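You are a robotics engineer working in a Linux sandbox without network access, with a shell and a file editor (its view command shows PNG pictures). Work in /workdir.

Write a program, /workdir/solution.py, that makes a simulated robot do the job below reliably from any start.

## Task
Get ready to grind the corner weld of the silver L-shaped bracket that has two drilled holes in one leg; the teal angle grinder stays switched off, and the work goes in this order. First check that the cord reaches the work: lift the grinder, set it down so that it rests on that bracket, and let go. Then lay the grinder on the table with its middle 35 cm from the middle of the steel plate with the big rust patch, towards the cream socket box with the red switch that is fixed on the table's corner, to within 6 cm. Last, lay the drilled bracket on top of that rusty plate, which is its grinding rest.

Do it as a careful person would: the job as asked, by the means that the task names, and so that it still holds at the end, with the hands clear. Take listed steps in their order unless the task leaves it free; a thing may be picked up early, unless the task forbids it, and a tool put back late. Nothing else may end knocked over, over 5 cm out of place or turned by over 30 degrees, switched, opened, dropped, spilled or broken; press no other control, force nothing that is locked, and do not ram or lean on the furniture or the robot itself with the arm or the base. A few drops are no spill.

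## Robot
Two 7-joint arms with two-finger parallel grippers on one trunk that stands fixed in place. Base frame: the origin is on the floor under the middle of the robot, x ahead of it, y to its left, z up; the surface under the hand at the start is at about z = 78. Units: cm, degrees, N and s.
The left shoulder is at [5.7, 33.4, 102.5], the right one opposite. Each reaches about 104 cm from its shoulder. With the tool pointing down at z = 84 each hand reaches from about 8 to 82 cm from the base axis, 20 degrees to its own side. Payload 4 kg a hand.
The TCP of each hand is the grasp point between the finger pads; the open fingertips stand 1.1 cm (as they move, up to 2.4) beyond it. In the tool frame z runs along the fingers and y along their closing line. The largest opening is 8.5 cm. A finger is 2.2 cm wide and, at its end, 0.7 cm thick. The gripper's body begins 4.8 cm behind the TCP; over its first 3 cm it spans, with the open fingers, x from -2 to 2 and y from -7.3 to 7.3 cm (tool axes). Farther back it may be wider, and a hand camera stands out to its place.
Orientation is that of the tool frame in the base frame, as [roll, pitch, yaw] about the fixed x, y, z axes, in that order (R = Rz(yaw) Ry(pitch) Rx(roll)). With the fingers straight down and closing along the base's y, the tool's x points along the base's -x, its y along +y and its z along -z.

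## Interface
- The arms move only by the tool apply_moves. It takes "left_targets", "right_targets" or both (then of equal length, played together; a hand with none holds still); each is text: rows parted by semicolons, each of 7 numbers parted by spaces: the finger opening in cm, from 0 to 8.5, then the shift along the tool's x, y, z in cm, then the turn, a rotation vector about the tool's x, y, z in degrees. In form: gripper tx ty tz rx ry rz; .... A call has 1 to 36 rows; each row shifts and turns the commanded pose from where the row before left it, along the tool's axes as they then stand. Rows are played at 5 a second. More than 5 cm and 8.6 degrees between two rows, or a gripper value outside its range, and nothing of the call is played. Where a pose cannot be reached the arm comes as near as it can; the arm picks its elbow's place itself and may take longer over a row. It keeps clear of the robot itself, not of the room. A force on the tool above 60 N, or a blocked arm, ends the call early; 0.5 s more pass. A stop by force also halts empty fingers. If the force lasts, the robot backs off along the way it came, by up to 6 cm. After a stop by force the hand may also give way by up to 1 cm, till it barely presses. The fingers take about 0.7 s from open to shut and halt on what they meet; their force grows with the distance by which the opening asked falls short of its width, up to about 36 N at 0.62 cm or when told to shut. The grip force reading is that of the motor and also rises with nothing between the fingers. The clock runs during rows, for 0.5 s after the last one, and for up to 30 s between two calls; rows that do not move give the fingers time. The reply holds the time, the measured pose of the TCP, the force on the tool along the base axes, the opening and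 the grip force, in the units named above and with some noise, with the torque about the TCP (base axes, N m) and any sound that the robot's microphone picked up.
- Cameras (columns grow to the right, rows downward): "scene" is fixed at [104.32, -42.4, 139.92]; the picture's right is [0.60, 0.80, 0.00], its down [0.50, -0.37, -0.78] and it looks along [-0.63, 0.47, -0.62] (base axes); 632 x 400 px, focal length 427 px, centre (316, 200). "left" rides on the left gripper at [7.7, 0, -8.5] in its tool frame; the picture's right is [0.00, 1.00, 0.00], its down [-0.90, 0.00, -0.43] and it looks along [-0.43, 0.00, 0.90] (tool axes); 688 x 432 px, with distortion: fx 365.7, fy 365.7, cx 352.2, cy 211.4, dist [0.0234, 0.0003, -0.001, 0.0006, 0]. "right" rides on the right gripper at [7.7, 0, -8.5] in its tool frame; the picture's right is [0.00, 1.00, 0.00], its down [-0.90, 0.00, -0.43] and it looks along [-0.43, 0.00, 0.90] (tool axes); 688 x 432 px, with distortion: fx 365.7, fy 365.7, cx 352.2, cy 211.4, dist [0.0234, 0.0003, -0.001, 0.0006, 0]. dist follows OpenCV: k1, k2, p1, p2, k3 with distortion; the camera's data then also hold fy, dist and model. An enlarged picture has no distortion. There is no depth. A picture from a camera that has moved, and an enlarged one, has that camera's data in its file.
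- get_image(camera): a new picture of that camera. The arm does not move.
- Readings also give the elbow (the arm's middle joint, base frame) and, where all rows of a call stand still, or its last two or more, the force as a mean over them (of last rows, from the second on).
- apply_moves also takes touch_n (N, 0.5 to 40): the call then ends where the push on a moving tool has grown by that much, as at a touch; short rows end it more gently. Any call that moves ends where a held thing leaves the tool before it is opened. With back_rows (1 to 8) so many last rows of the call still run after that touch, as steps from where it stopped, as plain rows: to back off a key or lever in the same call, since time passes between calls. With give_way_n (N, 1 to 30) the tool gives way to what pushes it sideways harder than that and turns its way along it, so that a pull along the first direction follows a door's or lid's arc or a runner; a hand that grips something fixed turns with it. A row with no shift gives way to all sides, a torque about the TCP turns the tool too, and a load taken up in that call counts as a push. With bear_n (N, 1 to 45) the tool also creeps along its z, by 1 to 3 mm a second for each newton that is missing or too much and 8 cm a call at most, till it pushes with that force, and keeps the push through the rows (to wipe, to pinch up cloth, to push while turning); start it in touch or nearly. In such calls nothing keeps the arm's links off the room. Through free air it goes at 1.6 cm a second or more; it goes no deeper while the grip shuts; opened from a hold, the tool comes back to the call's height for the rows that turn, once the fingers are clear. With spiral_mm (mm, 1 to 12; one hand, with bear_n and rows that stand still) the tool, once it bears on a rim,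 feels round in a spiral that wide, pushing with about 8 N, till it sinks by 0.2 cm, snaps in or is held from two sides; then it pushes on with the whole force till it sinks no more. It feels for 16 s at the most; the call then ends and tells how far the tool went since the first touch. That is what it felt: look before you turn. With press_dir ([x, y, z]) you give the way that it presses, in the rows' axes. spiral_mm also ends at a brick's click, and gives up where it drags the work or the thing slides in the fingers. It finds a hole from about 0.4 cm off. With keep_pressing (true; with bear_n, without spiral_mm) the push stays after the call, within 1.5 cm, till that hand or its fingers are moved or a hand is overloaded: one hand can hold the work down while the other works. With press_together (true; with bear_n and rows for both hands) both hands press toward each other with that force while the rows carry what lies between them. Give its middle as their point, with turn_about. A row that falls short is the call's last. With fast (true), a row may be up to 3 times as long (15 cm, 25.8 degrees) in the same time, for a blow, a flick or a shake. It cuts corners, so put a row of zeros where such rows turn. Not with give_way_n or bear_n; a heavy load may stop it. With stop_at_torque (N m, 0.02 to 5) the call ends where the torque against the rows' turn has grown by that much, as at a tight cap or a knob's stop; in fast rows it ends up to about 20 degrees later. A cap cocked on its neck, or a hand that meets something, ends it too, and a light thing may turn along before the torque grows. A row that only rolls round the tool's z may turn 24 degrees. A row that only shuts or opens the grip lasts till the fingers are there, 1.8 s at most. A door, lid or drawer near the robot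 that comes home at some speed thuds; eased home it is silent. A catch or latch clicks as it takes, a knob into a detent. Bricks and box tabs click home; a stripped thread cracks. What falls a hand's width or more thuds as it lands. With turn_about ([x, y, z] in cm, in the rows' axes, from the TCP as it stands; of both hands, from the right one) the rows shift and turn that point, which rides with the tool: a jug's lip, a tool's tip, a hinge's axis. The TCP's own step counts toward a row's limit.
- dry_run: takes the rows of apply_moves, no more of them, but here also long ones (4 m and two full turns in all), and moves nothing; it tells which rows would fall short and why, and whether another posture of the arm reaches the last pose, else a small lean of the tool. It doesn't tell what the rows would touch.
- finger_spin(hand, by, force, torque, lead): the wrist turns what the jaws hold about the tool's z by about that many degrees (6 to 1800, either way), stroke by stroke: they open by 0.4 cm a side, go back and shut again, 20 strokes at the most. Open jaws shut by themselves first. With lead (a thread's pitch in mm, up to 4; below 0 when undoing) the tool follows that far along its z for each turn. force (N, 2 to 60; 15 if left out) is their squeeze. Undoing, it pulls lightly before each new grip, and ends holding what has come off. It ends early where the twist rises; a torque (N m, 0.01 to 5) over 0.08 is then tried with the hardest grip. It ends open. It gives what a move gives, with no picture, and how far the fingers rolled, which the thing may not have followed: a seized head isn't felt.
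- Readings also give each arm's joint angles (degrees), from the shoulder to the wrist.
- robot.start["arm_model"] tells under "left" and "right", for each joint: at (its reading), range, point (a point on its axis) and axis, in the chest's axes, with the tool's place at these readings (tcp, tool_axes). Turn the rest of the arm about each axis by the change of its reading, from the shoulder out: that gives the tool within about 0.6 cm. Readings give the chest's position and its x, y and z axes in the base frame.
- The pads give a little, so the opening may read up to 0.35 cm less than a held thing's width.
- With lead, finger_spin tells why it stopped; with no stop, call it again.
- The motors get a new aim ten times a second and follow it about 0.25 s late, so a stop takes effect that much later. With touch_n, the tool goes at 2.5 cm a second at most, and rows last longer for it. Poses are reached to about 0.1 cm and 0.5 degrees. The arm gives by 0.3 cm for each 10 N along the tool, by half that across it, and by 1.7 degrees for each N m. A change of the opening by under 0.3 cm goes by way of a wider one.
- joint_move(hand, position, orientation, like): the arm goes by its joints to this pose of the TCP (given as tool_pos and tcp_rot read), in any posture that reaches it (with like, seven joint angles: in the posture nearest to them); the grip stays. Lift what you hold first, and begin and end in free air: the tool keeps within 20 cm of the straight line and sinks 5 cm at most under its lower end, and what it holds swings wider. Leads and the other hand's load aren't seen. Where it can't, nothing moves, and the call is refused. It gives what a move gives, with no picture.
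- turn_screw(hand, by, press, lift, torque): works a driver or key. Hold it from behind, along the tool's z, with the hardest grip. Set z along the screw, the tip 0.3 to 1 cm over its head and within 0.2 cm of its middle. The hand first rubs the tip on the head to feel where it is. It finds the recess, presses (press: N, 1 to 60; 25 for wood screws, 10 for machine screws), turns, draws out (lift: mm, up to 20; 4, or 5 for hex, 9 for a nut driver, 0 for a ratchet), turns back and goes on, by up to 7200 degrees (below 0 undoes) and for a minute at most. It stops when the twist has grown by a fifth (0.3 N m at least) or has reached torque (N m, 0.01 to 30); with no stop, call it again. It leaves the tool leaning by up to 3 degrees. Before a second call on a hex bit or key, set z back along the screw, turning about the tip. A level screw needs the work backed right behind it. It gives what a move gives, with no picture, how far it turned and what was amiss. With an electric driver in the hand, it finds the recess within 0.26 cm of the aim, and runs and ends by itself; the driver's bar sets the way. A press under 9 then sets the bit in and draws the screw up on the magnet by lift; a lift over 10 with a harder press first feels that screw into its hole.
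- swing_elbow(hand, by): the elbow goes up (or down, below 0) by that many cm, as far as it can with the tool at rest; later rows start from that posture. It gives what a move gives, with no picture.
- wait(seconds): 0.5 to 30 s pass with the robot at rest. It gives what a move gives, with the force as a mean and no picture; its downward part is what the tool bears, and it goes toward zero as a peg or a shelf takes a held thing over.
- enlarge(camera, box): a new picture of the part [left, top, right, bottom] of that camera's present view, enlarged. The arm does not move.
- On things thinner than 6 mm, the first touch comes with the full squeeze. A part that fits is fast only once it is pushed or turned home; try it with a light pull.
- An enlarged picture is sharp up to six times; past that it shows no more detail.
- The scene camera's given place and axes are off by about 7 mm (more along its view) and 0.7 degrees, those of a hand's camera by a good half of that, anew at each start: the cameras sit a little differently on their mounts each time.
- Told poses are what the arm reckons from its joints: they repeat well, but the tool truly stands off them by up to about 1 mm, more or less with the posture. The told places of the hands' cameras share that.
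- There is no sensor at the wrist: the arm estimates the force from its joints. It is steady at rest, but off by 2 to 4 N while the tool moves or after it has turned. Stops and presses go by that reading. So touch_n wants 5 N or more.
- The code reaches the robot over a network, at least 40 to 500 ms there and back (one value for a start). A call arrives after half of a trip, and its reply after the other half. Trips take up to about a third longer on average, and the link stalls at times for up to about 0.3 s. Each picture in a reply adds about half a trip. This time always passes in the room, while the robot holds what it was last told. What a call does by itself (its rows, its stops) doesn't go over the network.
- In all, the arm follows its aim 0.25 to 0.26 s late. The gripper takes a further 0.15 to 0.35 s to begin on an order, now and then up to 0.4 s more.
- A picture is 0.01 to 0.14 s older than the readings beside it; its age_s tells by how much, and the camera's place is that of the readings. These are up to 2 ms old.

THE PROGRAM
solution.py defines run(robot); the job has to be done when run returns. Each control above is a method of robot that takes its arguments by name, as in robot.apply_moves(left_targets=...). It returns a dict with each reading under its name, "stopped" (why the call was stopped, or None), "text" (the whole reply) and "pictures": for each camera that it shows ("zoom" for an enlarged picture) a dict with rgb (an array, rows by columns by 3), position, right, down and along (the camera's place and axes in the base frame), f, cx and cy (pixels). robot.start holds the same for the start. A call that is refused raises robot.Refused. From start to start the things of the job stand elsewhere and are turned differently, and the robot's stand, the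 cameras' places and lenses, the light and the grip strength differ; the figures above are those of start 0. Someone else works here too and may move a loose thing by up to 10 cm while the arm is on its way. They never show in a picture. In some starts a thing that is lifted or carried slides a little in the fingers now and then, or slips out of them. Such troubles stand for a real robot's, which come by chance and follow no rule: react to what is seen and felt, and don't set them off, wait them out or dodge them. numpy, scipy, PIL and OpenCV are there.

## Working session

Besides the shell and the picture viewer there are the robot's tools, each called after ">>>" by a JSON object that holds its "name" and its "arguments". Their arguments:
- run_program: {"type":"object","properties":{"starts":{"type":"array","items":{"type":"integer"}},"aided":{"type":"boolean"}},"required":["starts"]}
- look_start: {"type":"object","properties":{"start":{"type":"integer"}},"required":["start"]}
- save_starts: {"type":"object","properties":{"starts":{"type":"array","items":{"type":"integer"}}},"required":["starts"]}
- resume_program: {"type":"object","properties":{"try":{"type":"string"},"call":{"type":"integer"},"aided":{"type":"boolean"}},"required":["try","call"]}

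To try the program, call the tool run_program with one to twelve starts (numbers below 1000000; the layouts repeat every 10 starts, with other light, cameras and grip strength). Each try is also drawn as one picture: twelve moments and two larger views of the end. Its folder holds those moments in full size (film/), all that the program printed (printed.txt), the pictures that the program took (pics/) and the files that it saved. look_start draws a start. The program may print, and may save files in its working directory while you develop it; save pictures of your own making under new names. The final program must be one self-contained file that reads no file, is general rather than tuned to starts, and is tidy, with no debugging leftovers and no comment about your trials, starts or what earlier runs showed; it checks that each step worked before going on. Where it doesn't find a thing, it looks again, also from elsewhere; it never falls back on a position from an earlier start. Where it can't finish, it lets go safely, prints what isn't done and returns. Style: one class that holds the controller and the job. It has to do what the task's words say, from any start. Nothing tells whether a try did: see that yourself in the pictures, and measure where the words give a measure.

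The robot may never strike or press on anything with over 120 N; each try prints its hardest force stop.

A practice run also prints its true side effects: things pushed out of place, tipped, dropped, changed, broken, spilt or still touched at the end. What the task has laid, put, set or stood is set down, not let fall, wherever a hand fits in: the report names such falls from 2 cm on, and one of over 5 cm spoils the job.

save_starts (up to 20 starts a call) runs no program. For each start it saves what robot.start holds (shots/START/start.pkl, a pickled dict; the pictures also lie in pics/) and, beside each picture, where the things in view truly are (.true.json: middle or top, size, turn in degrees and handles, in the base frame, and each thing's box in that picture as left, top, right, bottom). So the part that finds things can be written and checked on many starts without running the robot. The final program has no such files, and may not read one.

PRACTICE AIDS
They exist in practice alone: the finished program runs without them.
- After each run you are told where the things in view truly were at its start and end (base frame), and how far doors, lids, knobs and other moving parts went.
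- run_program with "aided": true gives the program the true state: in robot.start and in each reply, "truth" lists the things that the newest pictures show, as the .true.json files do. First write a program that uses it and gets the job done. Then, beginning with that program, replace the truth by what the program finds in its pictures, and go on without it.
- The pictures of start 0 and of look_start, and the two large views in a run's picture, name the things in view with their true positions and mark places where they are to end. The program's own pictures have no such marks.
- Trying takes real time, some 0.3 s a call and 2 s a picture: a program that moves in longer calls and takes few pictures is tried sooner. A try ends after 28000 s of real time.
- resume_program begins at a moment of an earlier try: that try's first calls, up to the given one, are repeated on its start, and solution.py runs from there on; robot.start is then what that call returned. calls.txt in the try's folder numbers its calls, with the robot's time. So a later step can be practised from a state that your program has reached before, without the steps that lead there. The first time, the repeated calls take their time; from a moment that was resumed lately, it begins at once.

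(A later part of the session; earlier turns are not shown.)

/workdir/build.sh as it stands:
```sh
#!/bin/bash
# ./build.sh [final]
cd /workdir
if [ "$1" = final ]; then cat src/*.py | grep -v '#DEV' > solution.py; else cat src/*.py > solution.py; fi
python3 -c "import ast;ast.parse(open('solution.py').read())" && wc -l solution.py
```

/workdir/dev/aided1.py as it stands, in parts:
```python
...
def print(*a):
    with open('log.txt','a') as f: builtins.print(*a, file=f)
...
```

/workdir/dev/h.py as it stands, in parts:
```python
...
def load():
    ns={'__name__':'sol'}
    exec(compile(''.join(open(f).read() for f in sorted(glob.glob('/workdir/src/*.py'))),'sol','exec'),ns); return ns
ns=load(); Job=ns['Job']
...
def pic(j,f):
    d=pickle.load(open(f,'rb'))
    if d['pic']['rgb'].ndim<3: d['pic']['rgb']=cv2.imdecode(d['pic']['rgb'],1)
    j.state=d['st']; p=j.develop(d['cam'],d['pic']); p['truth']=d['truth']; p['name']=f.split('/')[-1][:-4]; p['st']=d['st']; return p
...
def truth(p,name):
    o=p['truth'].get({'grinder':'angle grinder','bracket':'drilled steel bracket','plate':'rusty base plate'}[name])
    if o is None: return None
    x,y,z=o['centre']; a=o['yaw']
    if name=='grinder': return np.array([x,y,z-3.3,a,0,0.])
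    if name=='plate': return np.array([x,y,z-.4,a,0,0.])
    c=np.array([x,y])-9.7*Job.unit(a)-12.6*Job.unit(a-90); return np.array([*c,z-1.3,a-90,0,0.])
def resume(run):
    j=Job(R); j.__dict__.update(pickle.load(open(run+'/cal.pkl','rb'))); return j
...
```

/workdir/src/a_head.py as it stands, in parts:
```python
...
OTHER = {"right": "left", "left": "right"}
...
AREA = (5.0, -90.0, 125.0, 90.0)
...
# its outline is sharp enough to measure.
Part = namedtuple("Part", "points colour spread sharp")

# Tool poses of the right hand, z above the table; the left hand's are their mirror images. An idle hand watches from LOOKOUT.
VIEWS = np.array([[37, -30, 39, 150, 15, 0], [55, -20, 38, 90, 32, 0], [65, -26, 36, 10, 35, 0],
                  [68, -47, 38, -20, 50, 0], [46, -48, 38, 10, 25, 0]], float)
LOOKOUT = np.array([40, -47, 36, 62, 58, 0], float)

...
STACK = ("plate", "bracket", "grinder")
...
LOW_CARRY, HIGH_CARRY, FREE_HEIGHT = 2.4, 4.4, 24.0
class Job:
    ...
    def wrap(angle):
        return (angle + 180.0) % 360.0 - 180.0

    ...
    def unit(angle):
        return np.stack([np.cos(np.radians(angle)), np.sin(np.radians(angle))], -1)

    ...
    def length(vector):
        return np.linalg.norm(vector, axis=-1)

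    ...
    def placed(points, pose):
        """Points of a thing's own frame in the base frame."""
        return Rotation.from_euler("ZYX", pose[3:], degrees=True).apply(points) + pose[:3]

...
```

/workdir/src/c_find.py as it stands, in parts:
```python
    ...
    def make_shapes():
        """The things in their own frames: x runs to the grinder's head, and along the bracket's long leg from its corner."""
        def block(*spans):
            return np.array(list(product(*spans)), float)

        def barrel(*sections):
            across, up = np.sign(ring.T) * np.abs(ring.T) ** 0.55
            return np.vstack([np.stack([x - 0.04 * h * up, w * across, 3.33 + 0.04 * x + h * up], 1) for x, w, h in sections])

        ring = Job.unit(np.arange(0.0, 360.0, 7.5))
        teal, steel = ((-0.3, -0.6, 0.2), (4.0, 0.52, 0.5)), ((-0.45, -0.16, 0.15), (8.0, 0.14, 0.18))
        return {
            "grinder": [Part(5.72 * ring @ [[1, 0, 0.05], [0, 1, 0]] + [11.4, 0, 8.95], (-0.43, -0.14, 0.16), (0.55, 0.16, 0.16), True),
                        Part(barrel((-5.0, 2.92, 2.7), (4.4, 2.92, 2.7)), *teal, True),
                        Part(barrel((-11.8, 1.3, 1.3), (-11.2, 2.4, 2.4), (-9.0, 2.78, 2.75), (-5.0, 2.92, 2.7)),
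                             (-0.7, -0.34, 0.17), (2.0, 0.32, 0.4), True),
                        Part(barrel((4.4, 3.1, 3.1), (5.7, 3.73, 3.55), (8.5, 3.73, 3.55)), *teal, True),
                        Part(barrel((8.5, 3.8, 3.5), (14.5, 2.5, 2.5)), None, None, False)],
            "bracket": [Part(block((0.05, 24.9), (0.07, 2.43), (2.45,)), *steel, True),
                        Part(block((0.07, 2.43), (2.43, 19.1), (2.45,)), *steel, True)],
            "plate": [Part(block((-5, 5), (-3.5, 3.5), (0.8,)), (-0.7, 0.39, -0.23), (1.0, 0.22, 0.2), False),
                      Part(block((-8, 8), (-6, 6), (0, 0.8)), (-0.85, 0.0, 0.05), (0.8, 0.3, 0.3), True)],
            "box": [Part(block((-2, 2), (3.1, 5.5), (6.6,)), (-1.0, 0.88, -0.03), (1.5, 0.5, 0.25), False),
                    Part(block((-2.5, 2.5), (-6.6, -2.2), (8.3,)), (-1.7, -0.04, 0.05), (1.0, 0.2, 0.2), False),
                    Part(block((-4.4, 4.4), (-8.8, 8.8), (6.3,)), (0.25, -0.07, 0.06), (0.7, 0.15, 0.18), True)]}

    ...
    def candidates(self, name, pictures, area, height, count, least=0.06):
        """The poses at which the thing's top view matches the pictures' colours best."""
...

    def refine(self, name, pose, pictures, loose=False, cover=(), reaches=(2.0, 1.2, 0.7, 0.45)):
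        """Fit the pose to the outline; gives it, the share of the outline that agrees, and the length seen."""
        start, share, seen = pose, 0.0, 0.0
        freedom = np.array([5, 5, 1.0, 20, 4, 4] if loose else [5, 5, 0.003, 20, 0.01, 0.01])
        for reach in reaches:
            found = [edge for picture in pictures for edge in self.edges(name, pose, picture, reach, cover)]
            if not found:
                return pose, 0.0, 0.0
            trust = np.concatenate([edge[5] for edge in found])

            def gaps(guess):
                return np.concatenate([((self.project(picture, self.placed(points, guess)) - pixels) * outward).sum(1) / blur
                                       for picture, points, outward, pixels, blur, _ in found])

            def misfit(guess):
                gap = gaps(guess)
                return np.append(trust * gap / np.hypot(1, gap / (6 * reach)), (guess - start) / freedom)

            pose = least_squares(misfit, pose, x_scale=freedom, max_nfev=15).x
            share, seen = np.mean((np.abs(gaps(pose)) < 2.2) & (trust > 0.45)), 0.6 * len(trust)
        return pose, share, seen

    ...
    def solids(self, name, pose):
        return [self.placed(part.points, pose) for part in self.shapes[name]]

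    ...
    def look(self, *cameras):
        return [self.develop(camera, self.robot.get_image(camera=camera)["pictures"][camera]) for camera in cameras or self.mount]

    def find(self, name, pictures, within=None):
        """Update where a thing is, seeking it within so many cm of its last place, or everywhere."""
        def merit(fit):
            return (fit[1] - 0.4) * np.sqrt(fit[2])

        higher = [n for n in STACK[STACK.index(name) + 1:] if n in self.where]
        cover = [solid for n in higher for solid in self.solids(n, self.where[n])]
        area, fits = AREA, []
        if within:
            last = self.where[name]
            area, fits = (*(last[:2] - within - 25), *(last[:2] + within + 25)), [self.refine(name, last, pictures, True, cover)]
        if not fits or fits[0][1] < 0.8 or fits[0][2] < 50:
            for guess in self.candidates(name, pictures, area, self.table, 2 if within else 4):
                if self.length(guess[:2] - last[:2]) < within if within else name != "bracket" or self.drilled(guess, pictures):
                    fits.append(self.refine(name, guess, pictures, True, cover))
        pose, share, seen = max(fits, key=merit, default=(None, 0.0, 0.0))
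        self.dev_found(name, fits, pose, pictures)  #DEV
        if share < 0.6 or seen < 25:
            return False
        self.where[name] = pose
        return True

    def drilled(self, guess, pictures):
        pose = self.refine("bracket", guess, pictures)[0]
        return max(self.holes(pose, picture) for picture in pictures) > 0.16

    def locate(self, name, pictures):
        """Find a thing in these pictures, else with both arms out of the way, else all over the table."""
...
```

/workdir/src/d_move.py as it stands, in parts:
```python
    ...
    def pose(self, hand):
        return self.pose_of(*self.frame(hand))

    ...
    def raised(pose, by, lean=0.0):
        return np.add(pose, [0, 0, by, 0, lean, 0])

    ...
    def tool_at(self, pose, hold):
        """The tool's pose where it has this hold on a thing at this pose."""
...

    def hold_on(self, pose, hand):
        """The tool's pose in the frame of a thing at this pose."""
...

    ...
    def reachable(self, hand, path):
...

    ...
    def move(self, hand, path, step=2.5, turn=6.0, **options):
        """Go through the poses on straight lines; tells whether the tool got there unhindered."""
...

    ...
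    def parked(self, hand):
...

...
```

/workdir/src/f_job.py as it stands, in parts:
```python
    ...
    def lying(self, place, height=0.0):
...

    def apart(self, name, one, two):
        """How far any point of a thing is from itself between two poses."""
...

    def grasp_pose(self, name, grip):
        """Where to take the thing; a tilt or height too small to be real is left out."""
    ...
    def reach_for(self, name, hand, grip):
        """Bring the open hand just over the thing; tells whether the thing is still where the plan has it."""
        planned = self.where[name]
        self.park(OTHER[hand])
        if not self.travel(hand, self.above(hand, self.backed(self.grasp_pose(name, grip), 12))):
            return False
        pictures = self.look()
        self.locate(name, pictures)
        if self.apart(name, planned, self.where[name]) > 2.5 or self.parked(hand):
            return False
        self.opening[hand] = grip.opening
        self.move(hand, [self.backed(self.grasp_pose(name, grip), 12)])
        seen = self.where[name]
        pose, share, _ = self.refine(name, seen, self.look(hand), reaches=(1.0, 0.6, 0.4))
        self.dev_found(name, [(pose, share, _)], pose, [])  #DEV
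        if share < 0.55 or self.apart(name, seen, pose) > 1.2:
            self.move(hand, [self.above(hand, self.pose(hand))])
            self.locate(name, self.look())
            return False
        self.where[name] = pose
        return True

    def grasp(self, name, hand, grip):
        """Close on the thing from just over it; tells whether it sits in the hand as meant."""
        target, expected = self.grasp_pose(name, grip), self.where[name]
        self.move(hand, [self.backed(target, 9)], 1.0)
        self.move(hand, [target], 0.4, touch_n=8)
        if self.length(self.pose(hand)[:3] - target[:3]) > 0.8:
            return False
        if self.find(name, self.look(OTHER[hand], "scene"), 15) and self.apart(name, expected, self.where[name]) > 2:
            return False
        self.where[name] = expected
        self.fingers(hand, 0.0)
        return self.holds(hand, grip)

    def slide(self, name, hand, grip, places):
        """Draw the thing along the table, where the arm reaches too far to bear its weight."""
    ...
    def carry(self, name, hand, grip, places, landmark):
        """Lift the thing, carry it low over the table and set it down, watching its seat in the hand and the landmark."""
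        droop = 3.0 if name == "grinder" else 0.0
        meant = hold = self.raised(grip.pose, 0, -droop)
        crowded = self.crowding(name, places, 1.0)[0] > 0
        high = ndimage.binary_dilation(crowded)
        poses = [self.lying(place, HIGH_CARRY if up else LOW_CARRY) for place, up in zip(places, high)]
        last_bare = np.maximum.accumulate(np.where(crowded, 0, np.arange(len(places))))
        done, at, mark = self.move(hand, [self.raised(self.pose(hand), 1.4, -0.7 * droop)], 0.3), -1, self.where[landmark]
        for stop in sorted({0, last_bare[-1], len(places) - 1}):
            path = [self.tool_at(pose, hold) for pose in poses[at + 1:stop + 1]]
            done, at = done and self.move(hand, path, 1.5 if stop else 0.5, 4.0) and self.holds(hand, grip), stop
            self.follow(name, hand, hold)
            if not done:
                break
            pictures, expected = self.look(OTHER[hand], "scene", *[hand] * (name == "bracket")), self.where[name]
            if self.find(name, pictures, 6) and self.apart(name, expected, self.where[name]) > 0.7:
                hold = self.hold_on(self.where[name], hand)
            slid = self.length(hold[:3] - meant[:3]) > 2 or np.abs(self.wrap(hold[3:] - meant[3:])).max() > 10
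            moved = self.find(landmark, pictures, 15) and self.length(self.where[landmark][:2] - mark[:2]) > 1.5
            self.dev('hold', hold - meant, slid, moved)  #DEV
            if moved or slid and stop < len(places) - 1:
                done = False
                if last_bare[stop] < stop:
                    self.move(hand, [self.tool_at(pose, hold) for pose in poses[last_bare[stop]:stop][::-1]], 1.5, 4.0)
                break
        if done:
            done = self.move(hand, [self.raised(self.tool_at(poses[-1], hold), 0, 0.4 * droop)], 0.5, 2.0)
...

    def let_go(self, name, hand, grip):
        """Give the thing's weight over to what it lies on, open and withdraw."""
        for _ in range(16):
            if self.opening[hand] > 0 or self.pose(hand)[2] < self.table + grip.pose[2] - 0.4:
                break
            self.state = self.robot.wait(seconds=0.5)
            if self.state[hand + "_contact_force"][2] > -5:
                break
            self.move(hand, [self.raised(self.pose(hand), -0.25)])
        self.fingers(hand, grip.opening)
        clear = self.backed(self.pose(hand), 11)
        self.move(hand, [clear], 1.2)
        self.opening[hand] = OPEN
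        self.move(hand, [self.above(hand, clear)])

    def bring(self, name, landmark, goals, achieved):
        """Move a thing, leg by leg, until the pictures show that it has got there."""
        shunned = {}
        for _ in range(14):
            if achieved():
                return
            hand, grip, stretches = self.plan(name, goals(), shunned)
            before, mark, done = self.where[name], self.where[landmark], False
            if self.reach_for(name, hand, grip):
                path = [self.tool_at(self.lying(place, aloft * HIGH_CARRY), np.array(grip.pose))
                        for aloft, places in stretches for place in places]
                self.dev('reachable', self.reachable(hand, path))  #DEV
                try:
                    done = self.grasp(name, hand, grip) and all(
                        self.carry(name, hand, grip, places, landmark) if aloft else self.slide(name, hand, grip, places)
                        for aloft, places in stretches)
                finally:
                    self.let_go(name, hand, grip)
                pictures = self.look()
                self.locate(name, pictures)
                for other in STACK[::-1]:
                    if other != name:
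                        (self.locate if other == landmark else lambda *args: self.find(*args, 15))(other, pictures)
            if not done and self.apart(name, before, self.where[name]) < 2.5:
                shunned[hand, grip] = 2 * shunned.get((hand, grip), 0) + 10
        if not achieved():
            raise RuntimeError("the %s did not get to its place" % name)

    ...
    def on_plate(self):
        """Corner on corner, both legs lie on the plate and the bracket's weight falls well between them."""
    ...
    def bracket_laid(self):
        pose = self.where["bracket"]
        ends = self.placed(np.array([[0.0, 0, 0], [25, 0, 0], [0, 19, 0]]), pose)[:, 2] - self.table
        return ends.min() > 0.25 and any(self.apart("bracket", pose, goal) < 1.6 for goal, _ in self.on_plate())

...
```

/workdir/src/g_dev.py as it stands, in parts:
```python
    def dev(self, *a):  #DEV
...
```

```bash
cd /workdir; grep -v ' w [rl] ' runs/016_start6/log.txt | sed 's/ J [-0-9 ]*/ /; s/, / /g' | awk 'NR>12' | grep -v 'find plate' | cut -c1-125 | head -120
```

```text
  find grinder [37.58 -45.99 77.98 90.8 0.59 0.29] 0.92/330 0.45/321 0.92/328 0.21/336 err [-0.22 -0.19 -0.02 -0.2]
  find bracket [44.63 21.03 77.87 186.5 -0.28 -0.2] 0.95/586 err [-0.15 -0.08 -0.13 -0.5]
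survey 77.94 [96.5 -63.5] [79.76 -28.27] 0.05 87
PLAN grinder 67.74 r0A>[38 13 136]
#26 83.4 j r 37.57 -45.44 101.9 90.7 -36.1 F 5 -2 2 w 8.52 0 
  find grinder [37.64 -46.01 77.94 90.65 0.37 -0.31] 0.91/161 err [-0.16 -0.21 -0.06 -0.35]
#30 87.2 a r 37.68 -45.44 91.08 90.9 -36.0 F 4 -2 1 w 8.52 0 
  find grinder [37.68 -46.03 77.94 90.62 0.37 -0.31] 0.87/52 err [-0.12 -0.23 -0.06 -0.38]
reachable True
#33 90.0 a r 37.59 -43.68 88.62 90.4 -36.0 F 4 -3 2 w 8.52 0 
#34 95.5 a r 37.49 -38.39 81.38 90.8 -36.0 F -1 1 0 w 8.52 0 
  find grinder [37.08 -45.38 76.98 87.16 -2.94 -1.94] 0.95/45 0.48/81 0.99/43 err [-0.72 0.42 -1.02 -3.84]
#37 99.3 a r 37.51 -38.44 81.4 90.8 -36.0 F -1 2 0 w 8.52 0 
#38 102.2 a r 37.63 -44.94 90.31 90.8 -35.9 F -1 3 -1 w 8.52 0 
#39 104.2 a r 37.61 -44.92 101.93 90.5 -36.0 F -1 2 -1 w 8.52 0 
  find grinder [37.64 -45.97 77.94 90.65 0.33 -0.25] 0.92/159 err [-0.16 -0.17 -0.06 -0.35]
  find bracket [44.6 20.92 77.74 186.39 -0.52 0.24] 0.98/174 err [-0.18 -0.18 -0.26 -0.61]
PLAN grinder 77.02 r0A>[38 13 136]
#43 108.0 j r 37.61 -45.37 101.91 90.5 -36.0 F -2 3 1 w 8.52 0 
  find grinder [37.63 -46.01 77.93 90.68 0.3 -0.26] 0.91/161 err [-0.17 -0.21 -0.07 -0.32]
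#47 111.8 a r 37.67 -45.45 91.06 90.9 -36.0 F -2 2 1 w 8.52 0 
  find grinder [37.65 -46.03 77.93 90.6 0.3 -0.26] 0.87/52 err [-0.15 -0.23 -0.07 -0.4]
reachable True
#50 114.4 a r 37.58 -43.7 88.57 90.3 -36.0 F 0 1 0 w 8.52 0 
#51 119.9 a r 37.56 -38.44 81.36 90.8 -36.0 F 0 0 0 w 8.52 0 
  find grinder [37.07 -45.38 77.03 87.37 -2.85 -1.8] 0.95/45 0.50/81 0.29/57 err [-0.73 0.42 -0.97 -3.63]
#54 123.7 a r 37.55 -38.45 81.37 90.8 -36.0 F 0 0 0 w 8.52 0 
#55 126.6 a r 37.62 -44.95 90.33 90.8 -35.9 F 0 1 1 w 8.52 0 
#56 128.6 a r 37.63 -44.87 101.88 90.8 -35.9 F -2 0 1 w 8.52 0 
  find grinder [37.66 -46.01 77.94 90.62 0.3 -0.38] 0.91/160 err [-0.14 -0.21 -0.06 -0.38]
  find bracket [44.59 20.92 77.73 186.4 -0.55 0.24] 0.96/174 err [-0.19 -0.19 -0.27 -0.6]
PLAN grinder 96.96 r0A>[38 13 136]
#60 132.8 j r 37.64 -45.49 101.92 90.8 -36.0 F -2 1 0 w 8.52 0 
  find grinder [37.62 -46.0 77.92 90.68 0.29 -0.17] 0.91/160 err [-0.18 -0.2 -0.08 -0.32]
#64 136.5 a r 37.58 -45.38 91.0 90.9 -36.1 F -2 0 -1 w 8.52 0 
  find grinder [37.66 -46.04 77.92 90.65 0.29 -0.17] 0.87/51 err [-0.14 -0.24 -0.08 -0.35]
reachable True
#67 139.1 a r 37.6 -43.69 88.62 90.3 -36.0 F -1 0 1 w 8.52 0 
#68 144.6 a r 37.58 -38.41 81.4 90.8 -36.1 F 1 0 0 w 8.52 0 
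  find grinder [37.07 -45.34 76.95 87.08 -2.99 -2.12] 0.95/45 0.49/81 0.95/45 err [-0.73 0.46 -1.05 -3.92]
#71 148.7 a r 37.57 -38.46 81.4 90.7 -36.0 F 1 1 0 w 8.52 0 
#72 151.6 a r 37.65 -44.93 90.32 90.7 -35.9 F -1 1 -1 w 8.52 0 
#73 153.7 a r 37.69 -44.87 101.99 90.7 -35.8 F -1 -2 -1 w 8.52 0 
  find grinder [37.63 -45.99 77.93 90.65 0.35 -0.24] 0.93/159 err [-0.17 -0.19 -0.07 -0.35]
  find bracket [44.6 20.91 77.69 186.3 -0.77 0.44] 0.98/174 err [-0.18 -0.2 -0.31 -0.7]
PLAN grinder 120.76 r2s>[32 -16 421] | l0s>[32 -13 406] l0A>[39 13 -34]
#77 168.3 j r 37.65 -48.91 101.97 -89.1 0.0 F 0 3 -2 w 8.52 0 
  find grinder [37.6 -45.89 77.92 90.72 0.24 0.18] 0.88/174 err [-0.2 -0.09 -0.08 -0.28]
#81 171.9 a r 37.65 -48.88 93.22 -89.2 0.2 F 2 3 -2 w 8.52 0 
  find grinder [37.67 -45.81 77.92 90.65 0.24 0.18] 0.86/64 err [-0.13 -0.01 -0.08 -0.35]
reachable True
#84 174.4 a r 37.72 -48.88 90.25 -89.7 -0.2 F 1 2 0 w 8.52 0 
#85 179.9 a r 37.71 -48.82 81.22 -89.2 -0.2 F -1 0 -1 w 8.52 0 
  find grinder [37.68 -45.84 77.89 90.48 0.05 -1.0] 0.80/60 err [-0.12 -0.04 -0.11 -0.52]
#88 183.2 a r 37.73 -48.86 81.26 -89.5 0.0 F 1 1 -2 w 6.0 43 
#89 194.7 a r 34.29 -23.34 81.25 -102.4 0.0 F 0 -4 0 w 6.0 42 
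#90 198.0 a r 30.06 -18.79 81.27 -119.0 -0.2 F 1 -6 0 w 6.0 42 
#92 201.7 a r 30.02 -18.76 81.27 -119.0 -0.3 F 0 -3 -1 w 8.52 0 
#93 204.6 a r 30.03 -18.71 92.37 -119.0 -0.2 F 0 -1 1 w 8.52 0 
#94 206.2 a r 29.98 -18.78 101.91 -119.0 -0.3 F -1 -2 2 w 8.52 0 
  find grinder [31.37 -16.15 77.91 61.15 -0.02 -0.18] 0.94/223 err [-0.13 0.05 -0.09 0.15]
  find bracket [44.6 20.89 77.7 186.31 -0.7 0.32] 0.95/205 err [-0.18 -0.21 -0.3 -0.69]
PLAN grinder 60.1 l0s>[31 -13 406] l0A>[39 13 -34]
#98 223.4 j r 39.99 -46.97 113.91 62.0 -57.8 F 2 -2 2 w 8.52 0 
#99 236.5 j l 30.7 -11.97 101.93 61.3 -35.9 F 2 3 0 w 8.52 0 
  find grinder [31.44 -16.37 78.13 61.03 0.38 -0.17] 0.94/201 err [-0.06 -0.17 0.13 0.03]
#103 240.4 a l 31.64 -15.84 90.94 61.0 -36.2 F 2 2 1 w 8.52 0 
  find grinder [31.49 -16.4 78.13 61.07 0.38 -0.17] 0.93/55 err [-0.01 -0.2 0.13 0.07]
reachable True
#106 242.9 a l 32.62 -14.32 88.69 61.0 -36.1 F 2 2 2 w 8.52 0 
#107 248.4 a l 35.16 -9.76 81.44 61.0 -36.0 F -1 0 1 w 8.52 0 
  find grinder [31.36 -16.04 77.77 60.68 0.05 -1.17] 0.92/72 err [-0.14 0.16 -0.23 -0.32]
#110 251.8 a l 35.04 -9.78 81.5 60.8 -36.1 F -4 1 0 w 7.59 42 
#111 253.7 a l 36.5 -7.83 81.5 46.7 -35.7 F 3 -4 -4 w 7.59 42 
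#112 255.6 a l 36.62 -7.6 82.88 46.6 -35.5 F 2 -1 -18 w 7.59 43 
#113 256.8 a l 36.62 -7.77 83.86 46.0 -32.5 F 0 -2 -19 w 7.59 42 
  find grinder [31.49 -13.03 80.27 46.15 1.36 -1.09] 0.94/87 err [-0.01 -0.03 -0.03 0.15]
  find bracket [44.49 20.84 77.84 186.87 -0.52 -0.38] 0.97/87 err [-0.29 -0.26 -0.16 -0.13]
hold [-0.35 -0.13 0.36 -0.04 0.86 1.26] False False
#116 262.4 a l 44.2 -5.8 86.06 -11.9 -34.2 F 0 -1 -19 w 7.59 42 
  find grinder [36.91 -4.03 82.2 -11.87 -1.0 -0.19] 0.90/64 err [-0.09 0.17 -0.2 0.13]
  find bracket [44.22 21.15 77.67 186.05 -0.4 -4.57] 0.96/55 err [-0.56 0.04 -0.33 -0.95]
hold [-0.35 -0.13 0.36 -0.04 0.86 1.26] False False
#119 267.6 a l 44.97 8.65 86.58 -34.9 -33.4 F 1 0 -18 w 7.59 42 
  find grinder [38.74 12.95 82.85 -34.69 -0.8 1.87] 0.91/46 err [-0.06 0.15 -0.15 -0.69]
  find bracket [44.15 21.18 77.91 187.78 -0.58 -0.74] 0.98/73 err [-0.63 0.07 -0.09 0.78]
hold [0.03 0.13 0.22 0.71 -0.41 -0.44] False False
#122 272.0 a l 44.66 8.57 85.66 -33.1 -33.9 F 1 -1 -17 w 7.59 42 
#123 274.7 a l 44.66 8.63 84.41 -33.2 -33.2 F 1 -2 -17 w 7.59 42 STOP stopped in row 9 (left hand): the force  
#125 277.2 a l 44.56 8.63 84.23 -33.2 -33.1 F 0 -2 -12 w 7.59 42 
#127 279.6 a l 44.52 8.59 84.19 -33.5 -33.1 F 3 -1 -7 w 7.59 42 
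#129 282.0 a l 44.5 8.58 84.18 -33.8 -33.0 F 2 -1 2 w 7.59 43 
#131 286.9 a l 44.73 8.59 84.45 -33.2 -33.3 F 0 -1 -2 w 8.52 0 
#132 290.0 a l 39.56 12.02 92.96 -32.7 -33.4 F 0 -2 0 w 8.52 0 
#133 293.9 a l 39.72 11.8 101.96 -33.3 -33.4 F 1 -1 0 w 8.52 0 
  find grinder [38.35 12.25 80.55 -29.95 -0.29 2.57] 0.93/206 err [-0.05 0.05 -0.05 0.05]
  find bracket [44.55 20.83 78.95 186.51 1.96 -2.86] 1.00/85 err [-0.23 -0.28 0.95 -0.49]
PLAN grinder 78.41 r0A>[62 -27 -30] r0s>[80 -28 320]
#138 313.4 j l 40.02 46.97 113.92 -61.8 -58.1 F 2 -2 -1 w 8.52 0 
#139 325.4 j r 38.72 11.81 101.94 -29.7 -35.9 F 0 0 1 w 8.52 0 
  find grinder [38.32 12.4 80.45 -29.29 -0.51 3.31] 0.92/208 err [-0.08 0.2 -0.15 0.71]
#143 328.9 a r 38.71 12.08 93.59 -29.6 -36.1 F 1 0 2 w 8.52 0 
  find grinder [38.32 12.43 80.45 -29.33 -0.51 3.3] 0.85/52 err [-0.08 0.23 -0.15 -0.33]
reachable True
#146 331.6 a r 40.26 11.07 91.19 -29.6 -36.0 F -1 0 2 w 8.52 0 
#147 337.1 a r 44.88 8.49 83.99 -29.1 -36.0 F 0 0 0 w 8.52 0 
  find grinder [38.54 11.84 79.98 -27.55 -1.66 4.29] 0.85/57 err [0.14 -0.36 -0.62 1.45]
#150 340.5 a r 44.88 8.58 84.04 -28.8 -36.0 F 0 -1 2 w 7.68 42 
#151 342.4 a r 44.93 8.37 84.76 -28.9 -35.4 F 0 0 -18 w 7.59 39 
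#152 343.7 a r 44.91 8.63 86.36 -29.5 -32.3 F -1 1 -18 w 7.59 39 
  find grinder [38.44 11.77 82.22 -27.43 -0.74 2.31] 0.87/61 err [0.04 -0.43 -0.68 1.57]
hold [-0.36 0.35 0.63 -2.13 -1.36 -2.42] False False
#155 354.0 a r 67.51 -29.35 83.77 -30.6 -30.6 F 0 -2 -20 w 7.59 39 
#156 355.3 a r 68.47 -30.27 83.68 -30.6 -30.6 F -2 -1 -19 w 7.59 39 
  find grinder [61.82 -26.07 80.71 327.09 3.61 -0.86] 0.98/38 1.00/37 0.25/69 err [-0.28 0.33 0.21 -0.91]
hold [0.07 0.03 0.07 0.56 1.26 -1.85] False False
#159 359.4 a r 69.05 -30.54 83.87 -28.4 -35.3 F 0 -1 -17 w 7.59 39 
#160 363.1 a r 69.04 -30.51 81.48 -28.9 -33.5 F 0 -3 -1 w 7.59 39 
#161 370.9 a r 85.35 -33.07 81.51 -37.7 -33.9 F -6 0 -8 w 7.59 39 
#163 373.4 a r 85.47 -33.07 81.53 -37.7 -34.2 F -6 0 -6 w 7.59 40 
```

```bash
cd /workdir && cat > dev/lg.sh <<'E'
#!/bin/bash
# lg.sh RUN [all]: compact log
if [ "$2" = all ]; then grep -v ' w [rl] ' $1/log.txt | sed 's/ J [-0-9 ]*/ /; s/, / /g; s/stopped in row//' | cut -c1-135
else grep -E 'PLAN|STOP|HEARD|REFUSED|DRY|True|survey|NOTE' $1/log.txt | grep -v -e 'reachable True' | sed 's/ J [-0-9 ]*/ /; s/, / /g; s/stopped in row//' | cut -c1-170; fi
E
chmod +x dev/lg.sh; dev/lg.sh runs/016_start6 all | tail -38 | grep -v 'find grinder'; dev/lg.sh runs/016_start11;  dev/lg.sh runs/016_start11 all | grep -A22 -m1 PLAN | tail -14; python3 - <<'E'
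import pickle,cv2,glob,numpy as np
ims=[]
for f in ['016_start6/p035_l','016_start6/p036_s','016_start6/p120_r','016_start6/p121_s','016_start6/p135_l','016_start6/p210_s']:
    d=pickle.load(open('runs/'+f+'.pkl','rb')); ims.append(cv2.resize(cv2.imdecode(d['pic']['rgb'],1)[...,::-1],(516,324)))
cv2.imwrite('/tmp/a.png',np.vstack([np.hstack(ims[:3]),np.hstack(ims[3:])]))
E
```

```text
  find bracket [44.54 20.93 77.76 186.68 -0.37 0.3] 0.94/141 err [-0.24 -0.17 -0.24 -0.32]
  find plate [64.73 3.29 77.79 89.92 0.12 -0.25] 0.95/62 err [-0.07 -0.11 -0.21 -0.08]
PLAN bracket 41.32 r4A>[59 11 270]
#173 392.6 j r 32.65 18.26 101.98 6.9 -20.2 F 0 1 -1 w 8.52 0 
  find bracket [44.48 20.96 77.66 186.42 -1.4 0.62] 0.95/261 err [-0.3 -0.15 -0.34 -0.58]
#177 396.3 a r 32.64 18.42 92.0 6.1 -19.7 F 0 -1 -1 w 6.03 0 
  find bracket [44.5 20.98 77.66 186.45 -1.4 0.62] 0.90/82 err [-0.28 -0.13 -0.34 -0.55]
reachable True
#180 398.7 a r 33.75 18.57 89.26 6.3 -20.1 F -1 -1 0 w 6.03 0 
#181 404.2 a r 36.8 18.99 80.83 6.9 -20.1 F 2 2 2 w 6.03 0 
  find bracket [44.57 20.93 77.84 186.3 -1.0 -0.74] 0.92/95 err [-0.21 -0.17 -0.16 -0.7]
#184 407.6 a r 36.78 18.98 80.86 6.8 -20.2 F 1 0 2 w 2.49 43 
#185 409.5 a r 36.82 19.02 82.27 6.8 -20.0 F 2 1 -6 w 2.49 43 
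#186 411.5 a r 36.78 18.77 85.13 6.9 -20.0 F 0 2 -6 w 2.49 43 
  find bracket [44.47 21.01 82.52 -173.07 0.06 -2.02] 0.90/128 err [-0.31 0.1 0.12 -0.07]
  find plate [64.71 3.34 77.81 89.89 0.11 0.15] 1.00/115 err [-0.09 -0.06 -0.19 -0.11]
hold [0.0 0.0 0.0 0.0 0.0 0.0] False False
#190 415.1 a r 39.51 13.89 85.18 21.2 -19.8 F 0 2 -6 w 2.49 43 
  find bracket [46.34 18.02 82.58 -158.58 0.73 -2.53] 0.89/148 err [-0.42 0.11 0.18 0.42]
  find plate [64.72 3.33 77.82 89.85 0.02 0.29] 1.00/115 err [-0.08 -0.07 -0.18 -0.15]
hold [0.0 0.0 0.0 0.0 0.0 0.0] False False
#194 421.8 a r 60.08 3.24 85.24 90.1 -20.1 F -1 0 -5 w 2.49 43 
  find bracket [58.74 11.25 82.34 -89.99 0.85 0.48] 0.93/132 err [-0.11 -0.2 -0.16 0.01]
  find plate [64.72 3.4 77.81 89.64 0.21 -0.57] 0.96/94 err [-0.08 0.0 -0.19 -0.36]
hold [0.0 0.0 0.0 0.0 0.0 0.0] False False
#198 424.7 a r 59.96 3.38 85.16 90.0 -20.1 F 0 -1 -6 w 2.49 43 
#199 429.3 a r 60.0 3.46 81.61 90.1 -20.5 F 0 0 -1 w 2.49 43 STOP  18 (right hand): the forc 
#201 432.7 a r 60.0 3.47 81.63 89.9 -20.1 F 0 0 2 w 6.03 0 
#202 435.6 a r 59.94 -0.33 92.02 89.9 -20.1 F 0 0 -1 w 6.03 0 
#203 437.3 a r 59.97 -0.33 101.91 89.9 -20.1 F 1 1 1 w 8.52 0 
  find bracket [58.69 11.47 78.49 -90.2 0.3 0.5] 0.94/262 err [-0.06 -0.18 -0.21 -0.2]
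  find plate [64.56 3.29 78.17 90.74 -2.75 0.05] 0.80/118 err [-0.24 -0.11 0.17 0.74]
#207 444.2 j r 40.04 -46.99 113.92 62.4 -58.0 F 0 0 0 w 8.52 0 
  find bracket [58.61 11.47 78.59 -89.7 0.41 -0.07] 0.95/261 err [-0.14 -0.18 -0.11 0.3]
  find plate [64.57 3.3 78.16 90.61 -2.49 0.47] 0.89/121 err [-0.23 -0.1 0.16 0.61]
survey 77.94 [97.0 -58.5] [73.44 -13.6] 0.03 86
PLAN grinder 141.24 r3s>[44 -8 297] | l0A>[39 18 -33]
PLAN grinder 60.95 l0A>[39 18 -34]
#71 166.1 a l 45.29 13.52 83.99 -32.4 -34.2 F 2 -1 -12 w 7.59 32 STOP  12 (left hand): the force 
PLAN grinder 113.1 l0A>[48 -4 -17] | r0A>[60 -16 -17] r0s>[73 -14 330]
#104 218.7 a l 55.41 -5.67 82.07 -15.5 -36.2 F 0 0 -10 w 7.59 31 STOP  13 (left hand): the force 
PLAN grinder 48.89 r0A>[60 -13 -15] r0s>[73 -14 330]
PLAN bracket 40.6 l3A>[51 25 270]
#173 348.1 a l 52.32 17.39 81.51 90.4 1.0 F 0 0 -4 w 2.48 31 STOP  18 (left hand): the force 
#37 93.5 a r 82.55 -20.21 81.33 -3.5 -19.9 F 1 1 -1 w 5.97 31 
#38 104.5 a r 59.66 -10.03 81.35 46.7 -19.9 F -2 0 4 w 5.97 31 
#39 112.4 a r 42.31 -5.89 81.33 116.4 -19.1 F 4 -7 4 w 5.97 30 
#41 116.1 a r 42.15 -5.92 81.3 116.9 -19.1 F 0 1 -1 w 8.51 0 
#42 118.8 a r 43.89 -8.92 91.62 116.6 -19.7 F 0 0 -1 w 8.51 0 
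#43 120.6 a r 43.67 -9.18 101.96 116.7 -19.3 F -1 0 -1 w 8.51 0 
  find grinder [43.6 -8.77 77.9 -63.59 -0.18 0.46] 0.95/219 err [0.1 -0.07 -0.1 0.41]
  find bracket [44.89 25.84 77.79 186.1 -0.06 0.13] 0.98/178 err [0.11 -0.26 -0.21 -0.9]
  find plate [57.18 17.53 77.95 89.77 0.78 -0.1] 0.99/142 err [0.08 0.13 -0.05 -0.23]
PLAN grinder 60.95 l0A>[39 18 -34]
#47 126.7 j r 39.95 -47.0 113.99 61.9 -58.0 F 0 1 -1 w 8.51 0 
#48 133.6 j l 43.77 -9.31 101.97 -63.6 -35.7 F 3 -1 0 w 8.51 0 
  find grinder [43.67 -8.62 77.85 -63.45 0.04 1.05] 0.93/210 err [0.17 0.08 -0.15 0.55]
#52 136.6 a l 43.98 -9.11 91.02 -63.7 -36.2 F 3 -1 1 w 8.51 0 
```

View /tmp/a.png

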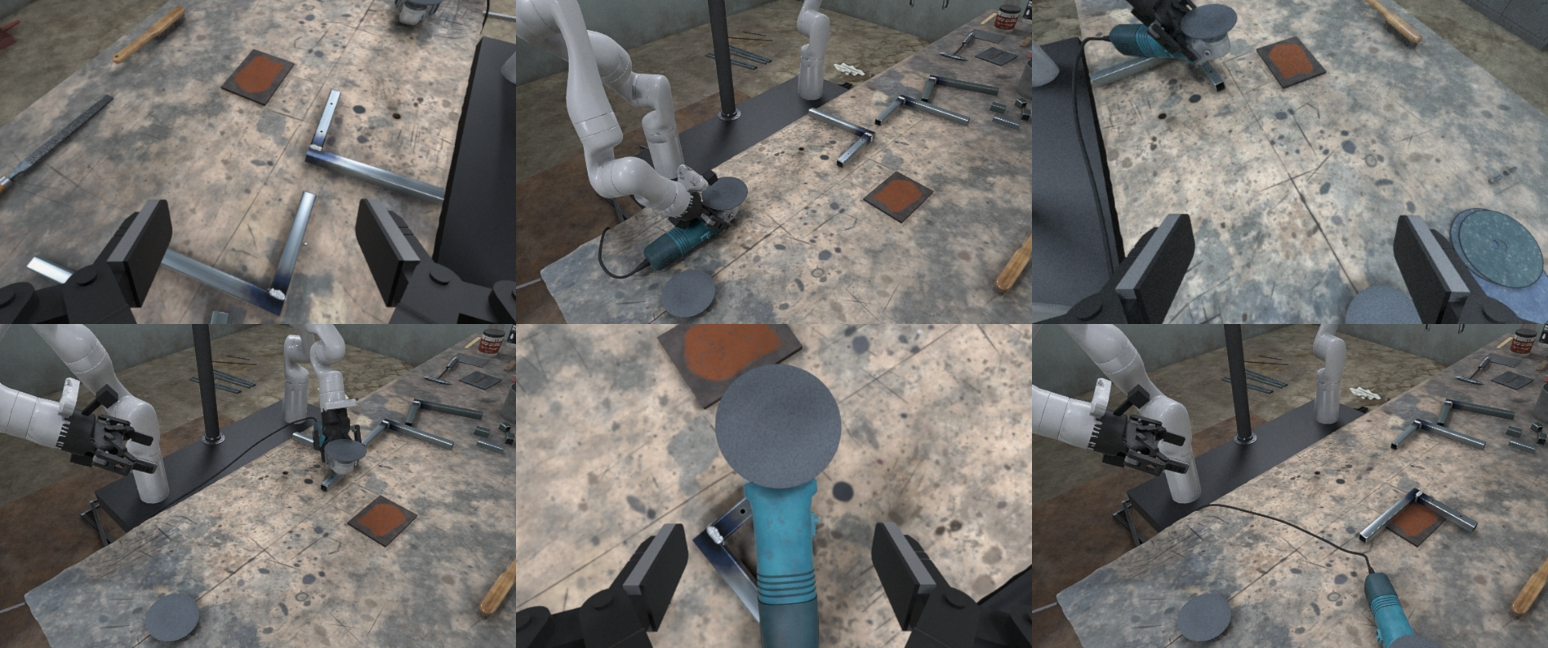

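```bash
cd /workdir && python3 - <<'E'
s=open('src/a_head.py').read()
s=s.replace("[40, -47, 36, 62, 58, 0]","[40, -47, 36, 62, 65, 0]")
s=s.replace('''"points colour spread sharp")
''','''"points colour spread sharp")
# How freely a fit may change each number of a thing's pose.
FLAT = np.array([5, 5, 0.003, 20, 0.01, 0.01])
LOOSE = np.array([5, 5, 1.0, 20, 4, 4])
SNUG = np.array([0.04, 0.04, 0.04, 0.2, 0.3, 0.5])
''')
open('src/a_head.py','w').write(s)
s=open('src/c_find.py').read()
s=s.replace("(0.07, 2.43)","(0.11, 2.39)").replace("(2.43, 19.1)","(2.39, 19.1)")
s=s.replace("def refine(self, name, pose, pictures, loose=False, cover=(), reaches","def refine(self, name, pose, pictures, freedom=FLAT, reaches")
s=s.replace('''        freedom = np.array([5, 5, 1.0, 20, 4, 4] if loose else [5, 5, 0.003, 20, 0.01, 0.01])
''','''        cover = [solid for n in STACK[STACK.index(name) + 1:] if n in self.where for solid in self.solids(n, self.where[n])]
''').replace("np.append(trust * gap /","np.append(0.35 * trust * gap /")
s=s.replace('''        higher = [n for n in STACK[STACK.index(name) + 1:] if n in self.where]
        cover = [solid for n in higher for solid in self.solids(n, self.where[n])]
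''','').replace("pictures, True, cover)","pictures, LOOSE)")
s=s.replace('''    def drilled(self''','''    def stays(self, name, pictures):
        """Whether the pictures leave the thing's noted pose standing; where they show another, that is noted."""
        noted = self.where[name]
        _, share, seen = self.refine(name, noted, pictures, SNUG, (0.7, 0.45))
        self.dev('  stays', name, share, seen)  #DEV
        if share > 0.7 or seen < 15:
            return True
        if not self.find(name, pictures, 18):
            return share > 0.4
        if self.apart(name, noted, self.where[name]) > 1.2:
            self.dev('NOTE changed', name, self.where[name] - noted)  #DEV
            return False
        self.where[name] = noted
        return True

    def observe(self, name):
        """Measure one thing afresh, and the others where they have moved."""
        pictures = self.look()
        for other in sorted(STACK[::-1], key=name.__ne__):
            if other == name or not self.stays(other, pictures):
                self.locate(other, pictures)

    def drilled(self''')
open('src/c_find.py','w').write(s)
s=open('src/f_job.py').read()
s=s.replace('''        planned = self.where[name]
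''','''        planned = dict(self.where)
''').replace('''        pictures = self.look()
        self.locate(name, pictures)
        if self.apart(name, planned, self.where[name]) > 2.5 or self.parked(hand):''','''        self.observe(name)
        if any(self.apart(n, planned[n], self.where[n]) > 2 for n in STACK) or self.parked(hand):''')
s=s.replace("tells whether the thing is still where the plan has it","tells whether all is still where the plan has it")
s=s.replace("            self.locate(name, self.look())\n","            self.observe(name)\n")
s=s.replace("target, expected = self.grasp_pose(name, grip), self.where[name]","target = self.grasp_pose(name, grip)")
s=s.replace('''> 0.8:
            return False
        if self.find(name, self.look(OTHER[hand], "scene"), 15) and self.apart(name, expected, self.where[name]) > 2:
            return False
        self.where[name] = expected
''','''> 0.8 or not self.stays(name, self.look(OTHER[hand], "scene")):
            return False
''')
s=s.replace('''            pictures, expected = self.look(OTHER[hand], "scene", *[hand] * (name == "bracket")), self.where[name]
            if self.find(name, pictures, 6) and self.apart(name, expected, self.where[name]) > 0.7:
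''','''            pictures = self.look(OTHER[hand], "scene") if name == "grinder" else self.look()
            if not self.stays(name, pictures):
''').replace('''moved = self.find(landmark, pictures, 15) and self.length(self.where[landmark][:2] - mark[:2]) > 1.5''','''moved = not self.stays(landmark, pictures)''')
s=s.replace("done, at, mark = self.move(hand, [self.raised(self.pose(hand), 1.4, -0.7 * droop)], 0.3), -1, self.where[landmark]","done, at = self.move(hand, [self.raised(self.pose(hand), 1.4, -0.7 * droop)], 0.3), -1")
a=s.index('            before, mark, done ='); b=s.index('            if not done and self.apart')
s=s[:a]+'''            before, done = self.where[name], False
            path = [self.tool_at(self.lying(place, aloft * HIGH_CARRY), np.array(grip.pose))
                    for aloft, places in stretches for place in places]
            if self.reach_for(name, hand, grip) and (self.reachable(hand, path) or shunned.get((hand, grip), 0) > 20):
                try:
                    done = self.grasp(name, hand, grip) and all(
                        self.carry(name, hand, grip, places, landmark) if aloft else self.slide(name, hand, grip, places)
                        for aloft, places in stretches)
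                finally:
                    self.let_go(hand, grip)
                self.observe(name)
            if not done: self.dev('NOTE leg failed')  #DEV
'''+s[b:]
s=s.replace("def let_go(self, name, hand, grip)","def let_go(self, hand, grip)")
s=s.replace('''        pose = self.where["bracket"]
        ends = self.placed(np.array([[0.0, 0, 0], [25, 0, 0], [0, 19, 0]]), pose)[:, 2] - self.table
        return ends.min() > 0.25 and any(self.apart("bracket", pose, goal) < 1.6 for goal, _ in self.on_plate())''','''        return any(self.apart("bracket", self.where["bracket"], goal) < 1.6 for goal, _ in self.on_plate())''')
s=s.replace('''                pictures = self.look()
                for name in STACK[::-1]:
                    self.locate(name, pictures)
''','''                self.observe("bracket")
''')
open('src/f_job.py','w').write(s)
E
cat > dev/tstay.py <<'E'
import sys,re; sys.path.insert(0,'/workdir/dev')
from h import *
rng=np.random.default_rng(0)
for run in sys.argv[1:]:
    j=resume(run); j.dev=lambda *a:None
    fs=sorted(glob.glob(run+'/p[0-9]*.pkl')); groups=[]
    for f in fs:
        n=int(f[-9:-6])
        if groups and n==last+1: groups[-1].append(f)
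        else: groups.append([f])
        last=n
    for g in groups:
        if len(g)!=2: continue
        ps=[pic(j,f) for f in g]; out=[g[0][-9:-6]]
        for name in ('grinder','bracket','plate'):
            T={n:truth(ps[-1],n) for n in ('grinder','bracket','plate')}; j.where=dict(T)
            r=j.refine(name,T[name],ps,ns['SNUG'],(.7,.45)); res=''
            for d in (1.5,2.5,4,7,10):
                j.where=dict(T); j.where[name]=T[name]+[*(d*j.unit(rng.uniform(0,360))),0,rng.uniform(-1,1)*d,0,0]
                s=j.stays(name,ps); res+='M' if s else '.' if np.linalg.norm((j.where[name]-T[name])[:3])<1 else '?'
            out.append('%s %.2f/%3d %s'%(name[0],r[1],r[2],res))
        print(*out,sep='  ')
E
python3 dev/tstay.py runs/016_start6 runs/016_start11
```

```text
035  g 0.99/ 44 .....  b 0.92/173 .....  p 0.99/115 .....
052  g 0.99/ 43 ....?  b 0.93/173 .....  p 0.97/115 .....
069  g 0.99/ 43 ....?  b 0.94/173 .....  p 0.99/115 .....
086  g 0.82/ 60 .....  b 0.95/173 .....  p 1.00/115 .....
108  g 0.95/ 71 .....  b 0.86/136 M....  p 1.00/115 .....
114  g 0.93/ 86 .....  b 0.92/ 94 .....  p 1.00/115 .....
117  g 0.91/ 65 ...??  b 0.91/ 57 .....  p 1.00/108 .....
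120  g 0.93/ 48 ..???  b 0.87/ 72 ...??  p 1.00/115 .....
148  g 0.76/ 55 ...??  b 0.89/ 79 .????  p 1.00/113 .....
153  g 0.95/ 55 ...??  b 0.93/ 93 .....  p 1.00/115 .....
157  g 1.00/ 36 ...??  b 0.93/114 .....  p 1.00/115 .....
182  g 0.94/ 55 .....  b 0.89/ 96 .....  p 0.99/115 .....
035  g 0.86/ 46 .....  b 0.97/165 .....  p 1.00/115 .....
057  g 0.97/ 46 .....  b 0.97/113 .....  p 1.00/ 84 .....
062  g 0.68/ 46 .....  b 0.97/115 M....  p 1.00/ 79 .....
065  g 0.75/ 40 ..???  b 0.97/105 M....  p 1.00/ 91 .....
068  g 0.83/ 38 ..???  b 0.96/ 66 ..???  p 0.99/100 .....
093  g 0.51/ 40 ..???  b 0.97/ 47 ...??  p 0.99/ 97 .....
098  g 0.59/ 36 ..???  b 0.93/ 72 ...?.  p 1.00/102 .....
101  g 0.85/ 51 .....  b 0.97/121 .....  p 1.00/ 57 .....
126  g 0.72/ 55 .....  b 0.95/163 .....  p 1.00/115 .....
131  g 0.80/ 52 ..???  b 0.96/161 .....  p 1.00/115 .....
134  g 0.81/ 46 .?.??  b 0.95/165 .....  p 1.00/115 .....
160  g 0.97/142 .....  b 0.94/120 .....  p 1.00/115 .....
```

```bash
cd /workdir && python3 - <<'E'
s=open('src/c_find.py').read()
s=s.replace('''        area, fits = AREA, []
        if within:
            last = self.where[name]
            area, fits = (*(last[:2] - within - 25), *(last[:2] + within + 25)), [self.refine(name, last, pictures, LOOSE)]
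        if not fits or fits[0][1] < 0.8 or fits[0][2] < 50:
            for guess in self.candidates(name, pictures, area, self.table, 2 if within else 4):
                if self.length(guess[:2] - last[:2]) < within if within else name != "bracket" or self.drilled(guess, pictures):
                    fits.append(self.refine(name, guess, pictures, LOOSE))
''','''        if within:
            last = self.where[name]
            fits, guesses = [self.refine(name, last, pictures, LOOSE)], []
            if fits[0][1] < 0.8 or fits[0][2] < 50:
                area = (*(last[:2] - within - 25), *(last[:2] + within + 25))
                guesses = [guess for height in np.arange(self.table, max(last[2], self.table) + 1.2, 2.3)
                           for guess in self.candidates(name, pictures, area, height, 2) if self.length(guess[:2] - last[:2]) < within]
        else:
            fits, guesses = [], [guess for guess in self.candidates(name, pictures, AREA, self.table, 4)
                                 if name != "bracket" or self.drilled(guess, pictures)]
        fits += [self.refine(name, guess, pictures, LOOSE) for guess in guesses]
''')
open('src/c_find.py','w').write(s)
s=open('src/f_job.py').read()
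s=s.replace('''            if not self.stays(name, pictures):
                hold = self.hold_on(self.where[name], hand)
            slid = self.length(hold[:3] - meant[:3]) > 2 or np.abs(self.wrap(hold[3:] - meant[3:])).max() > 10
''','''            expected, slid = self.where[name], False
            if not self.stays(name, pictures):
                hold = self.hold_on(self.where[name], hand)
                slid = (self.where[name] is expected or self.length(hold[:3] - meant[:3]) > 2
                        or np.abs(self.wrap(hold[3:] - meant[3:])).max() > 10)
''')
open('src/f_job.py','w').write(s)
E
./build.sh
```

```text
957 solution.py
```

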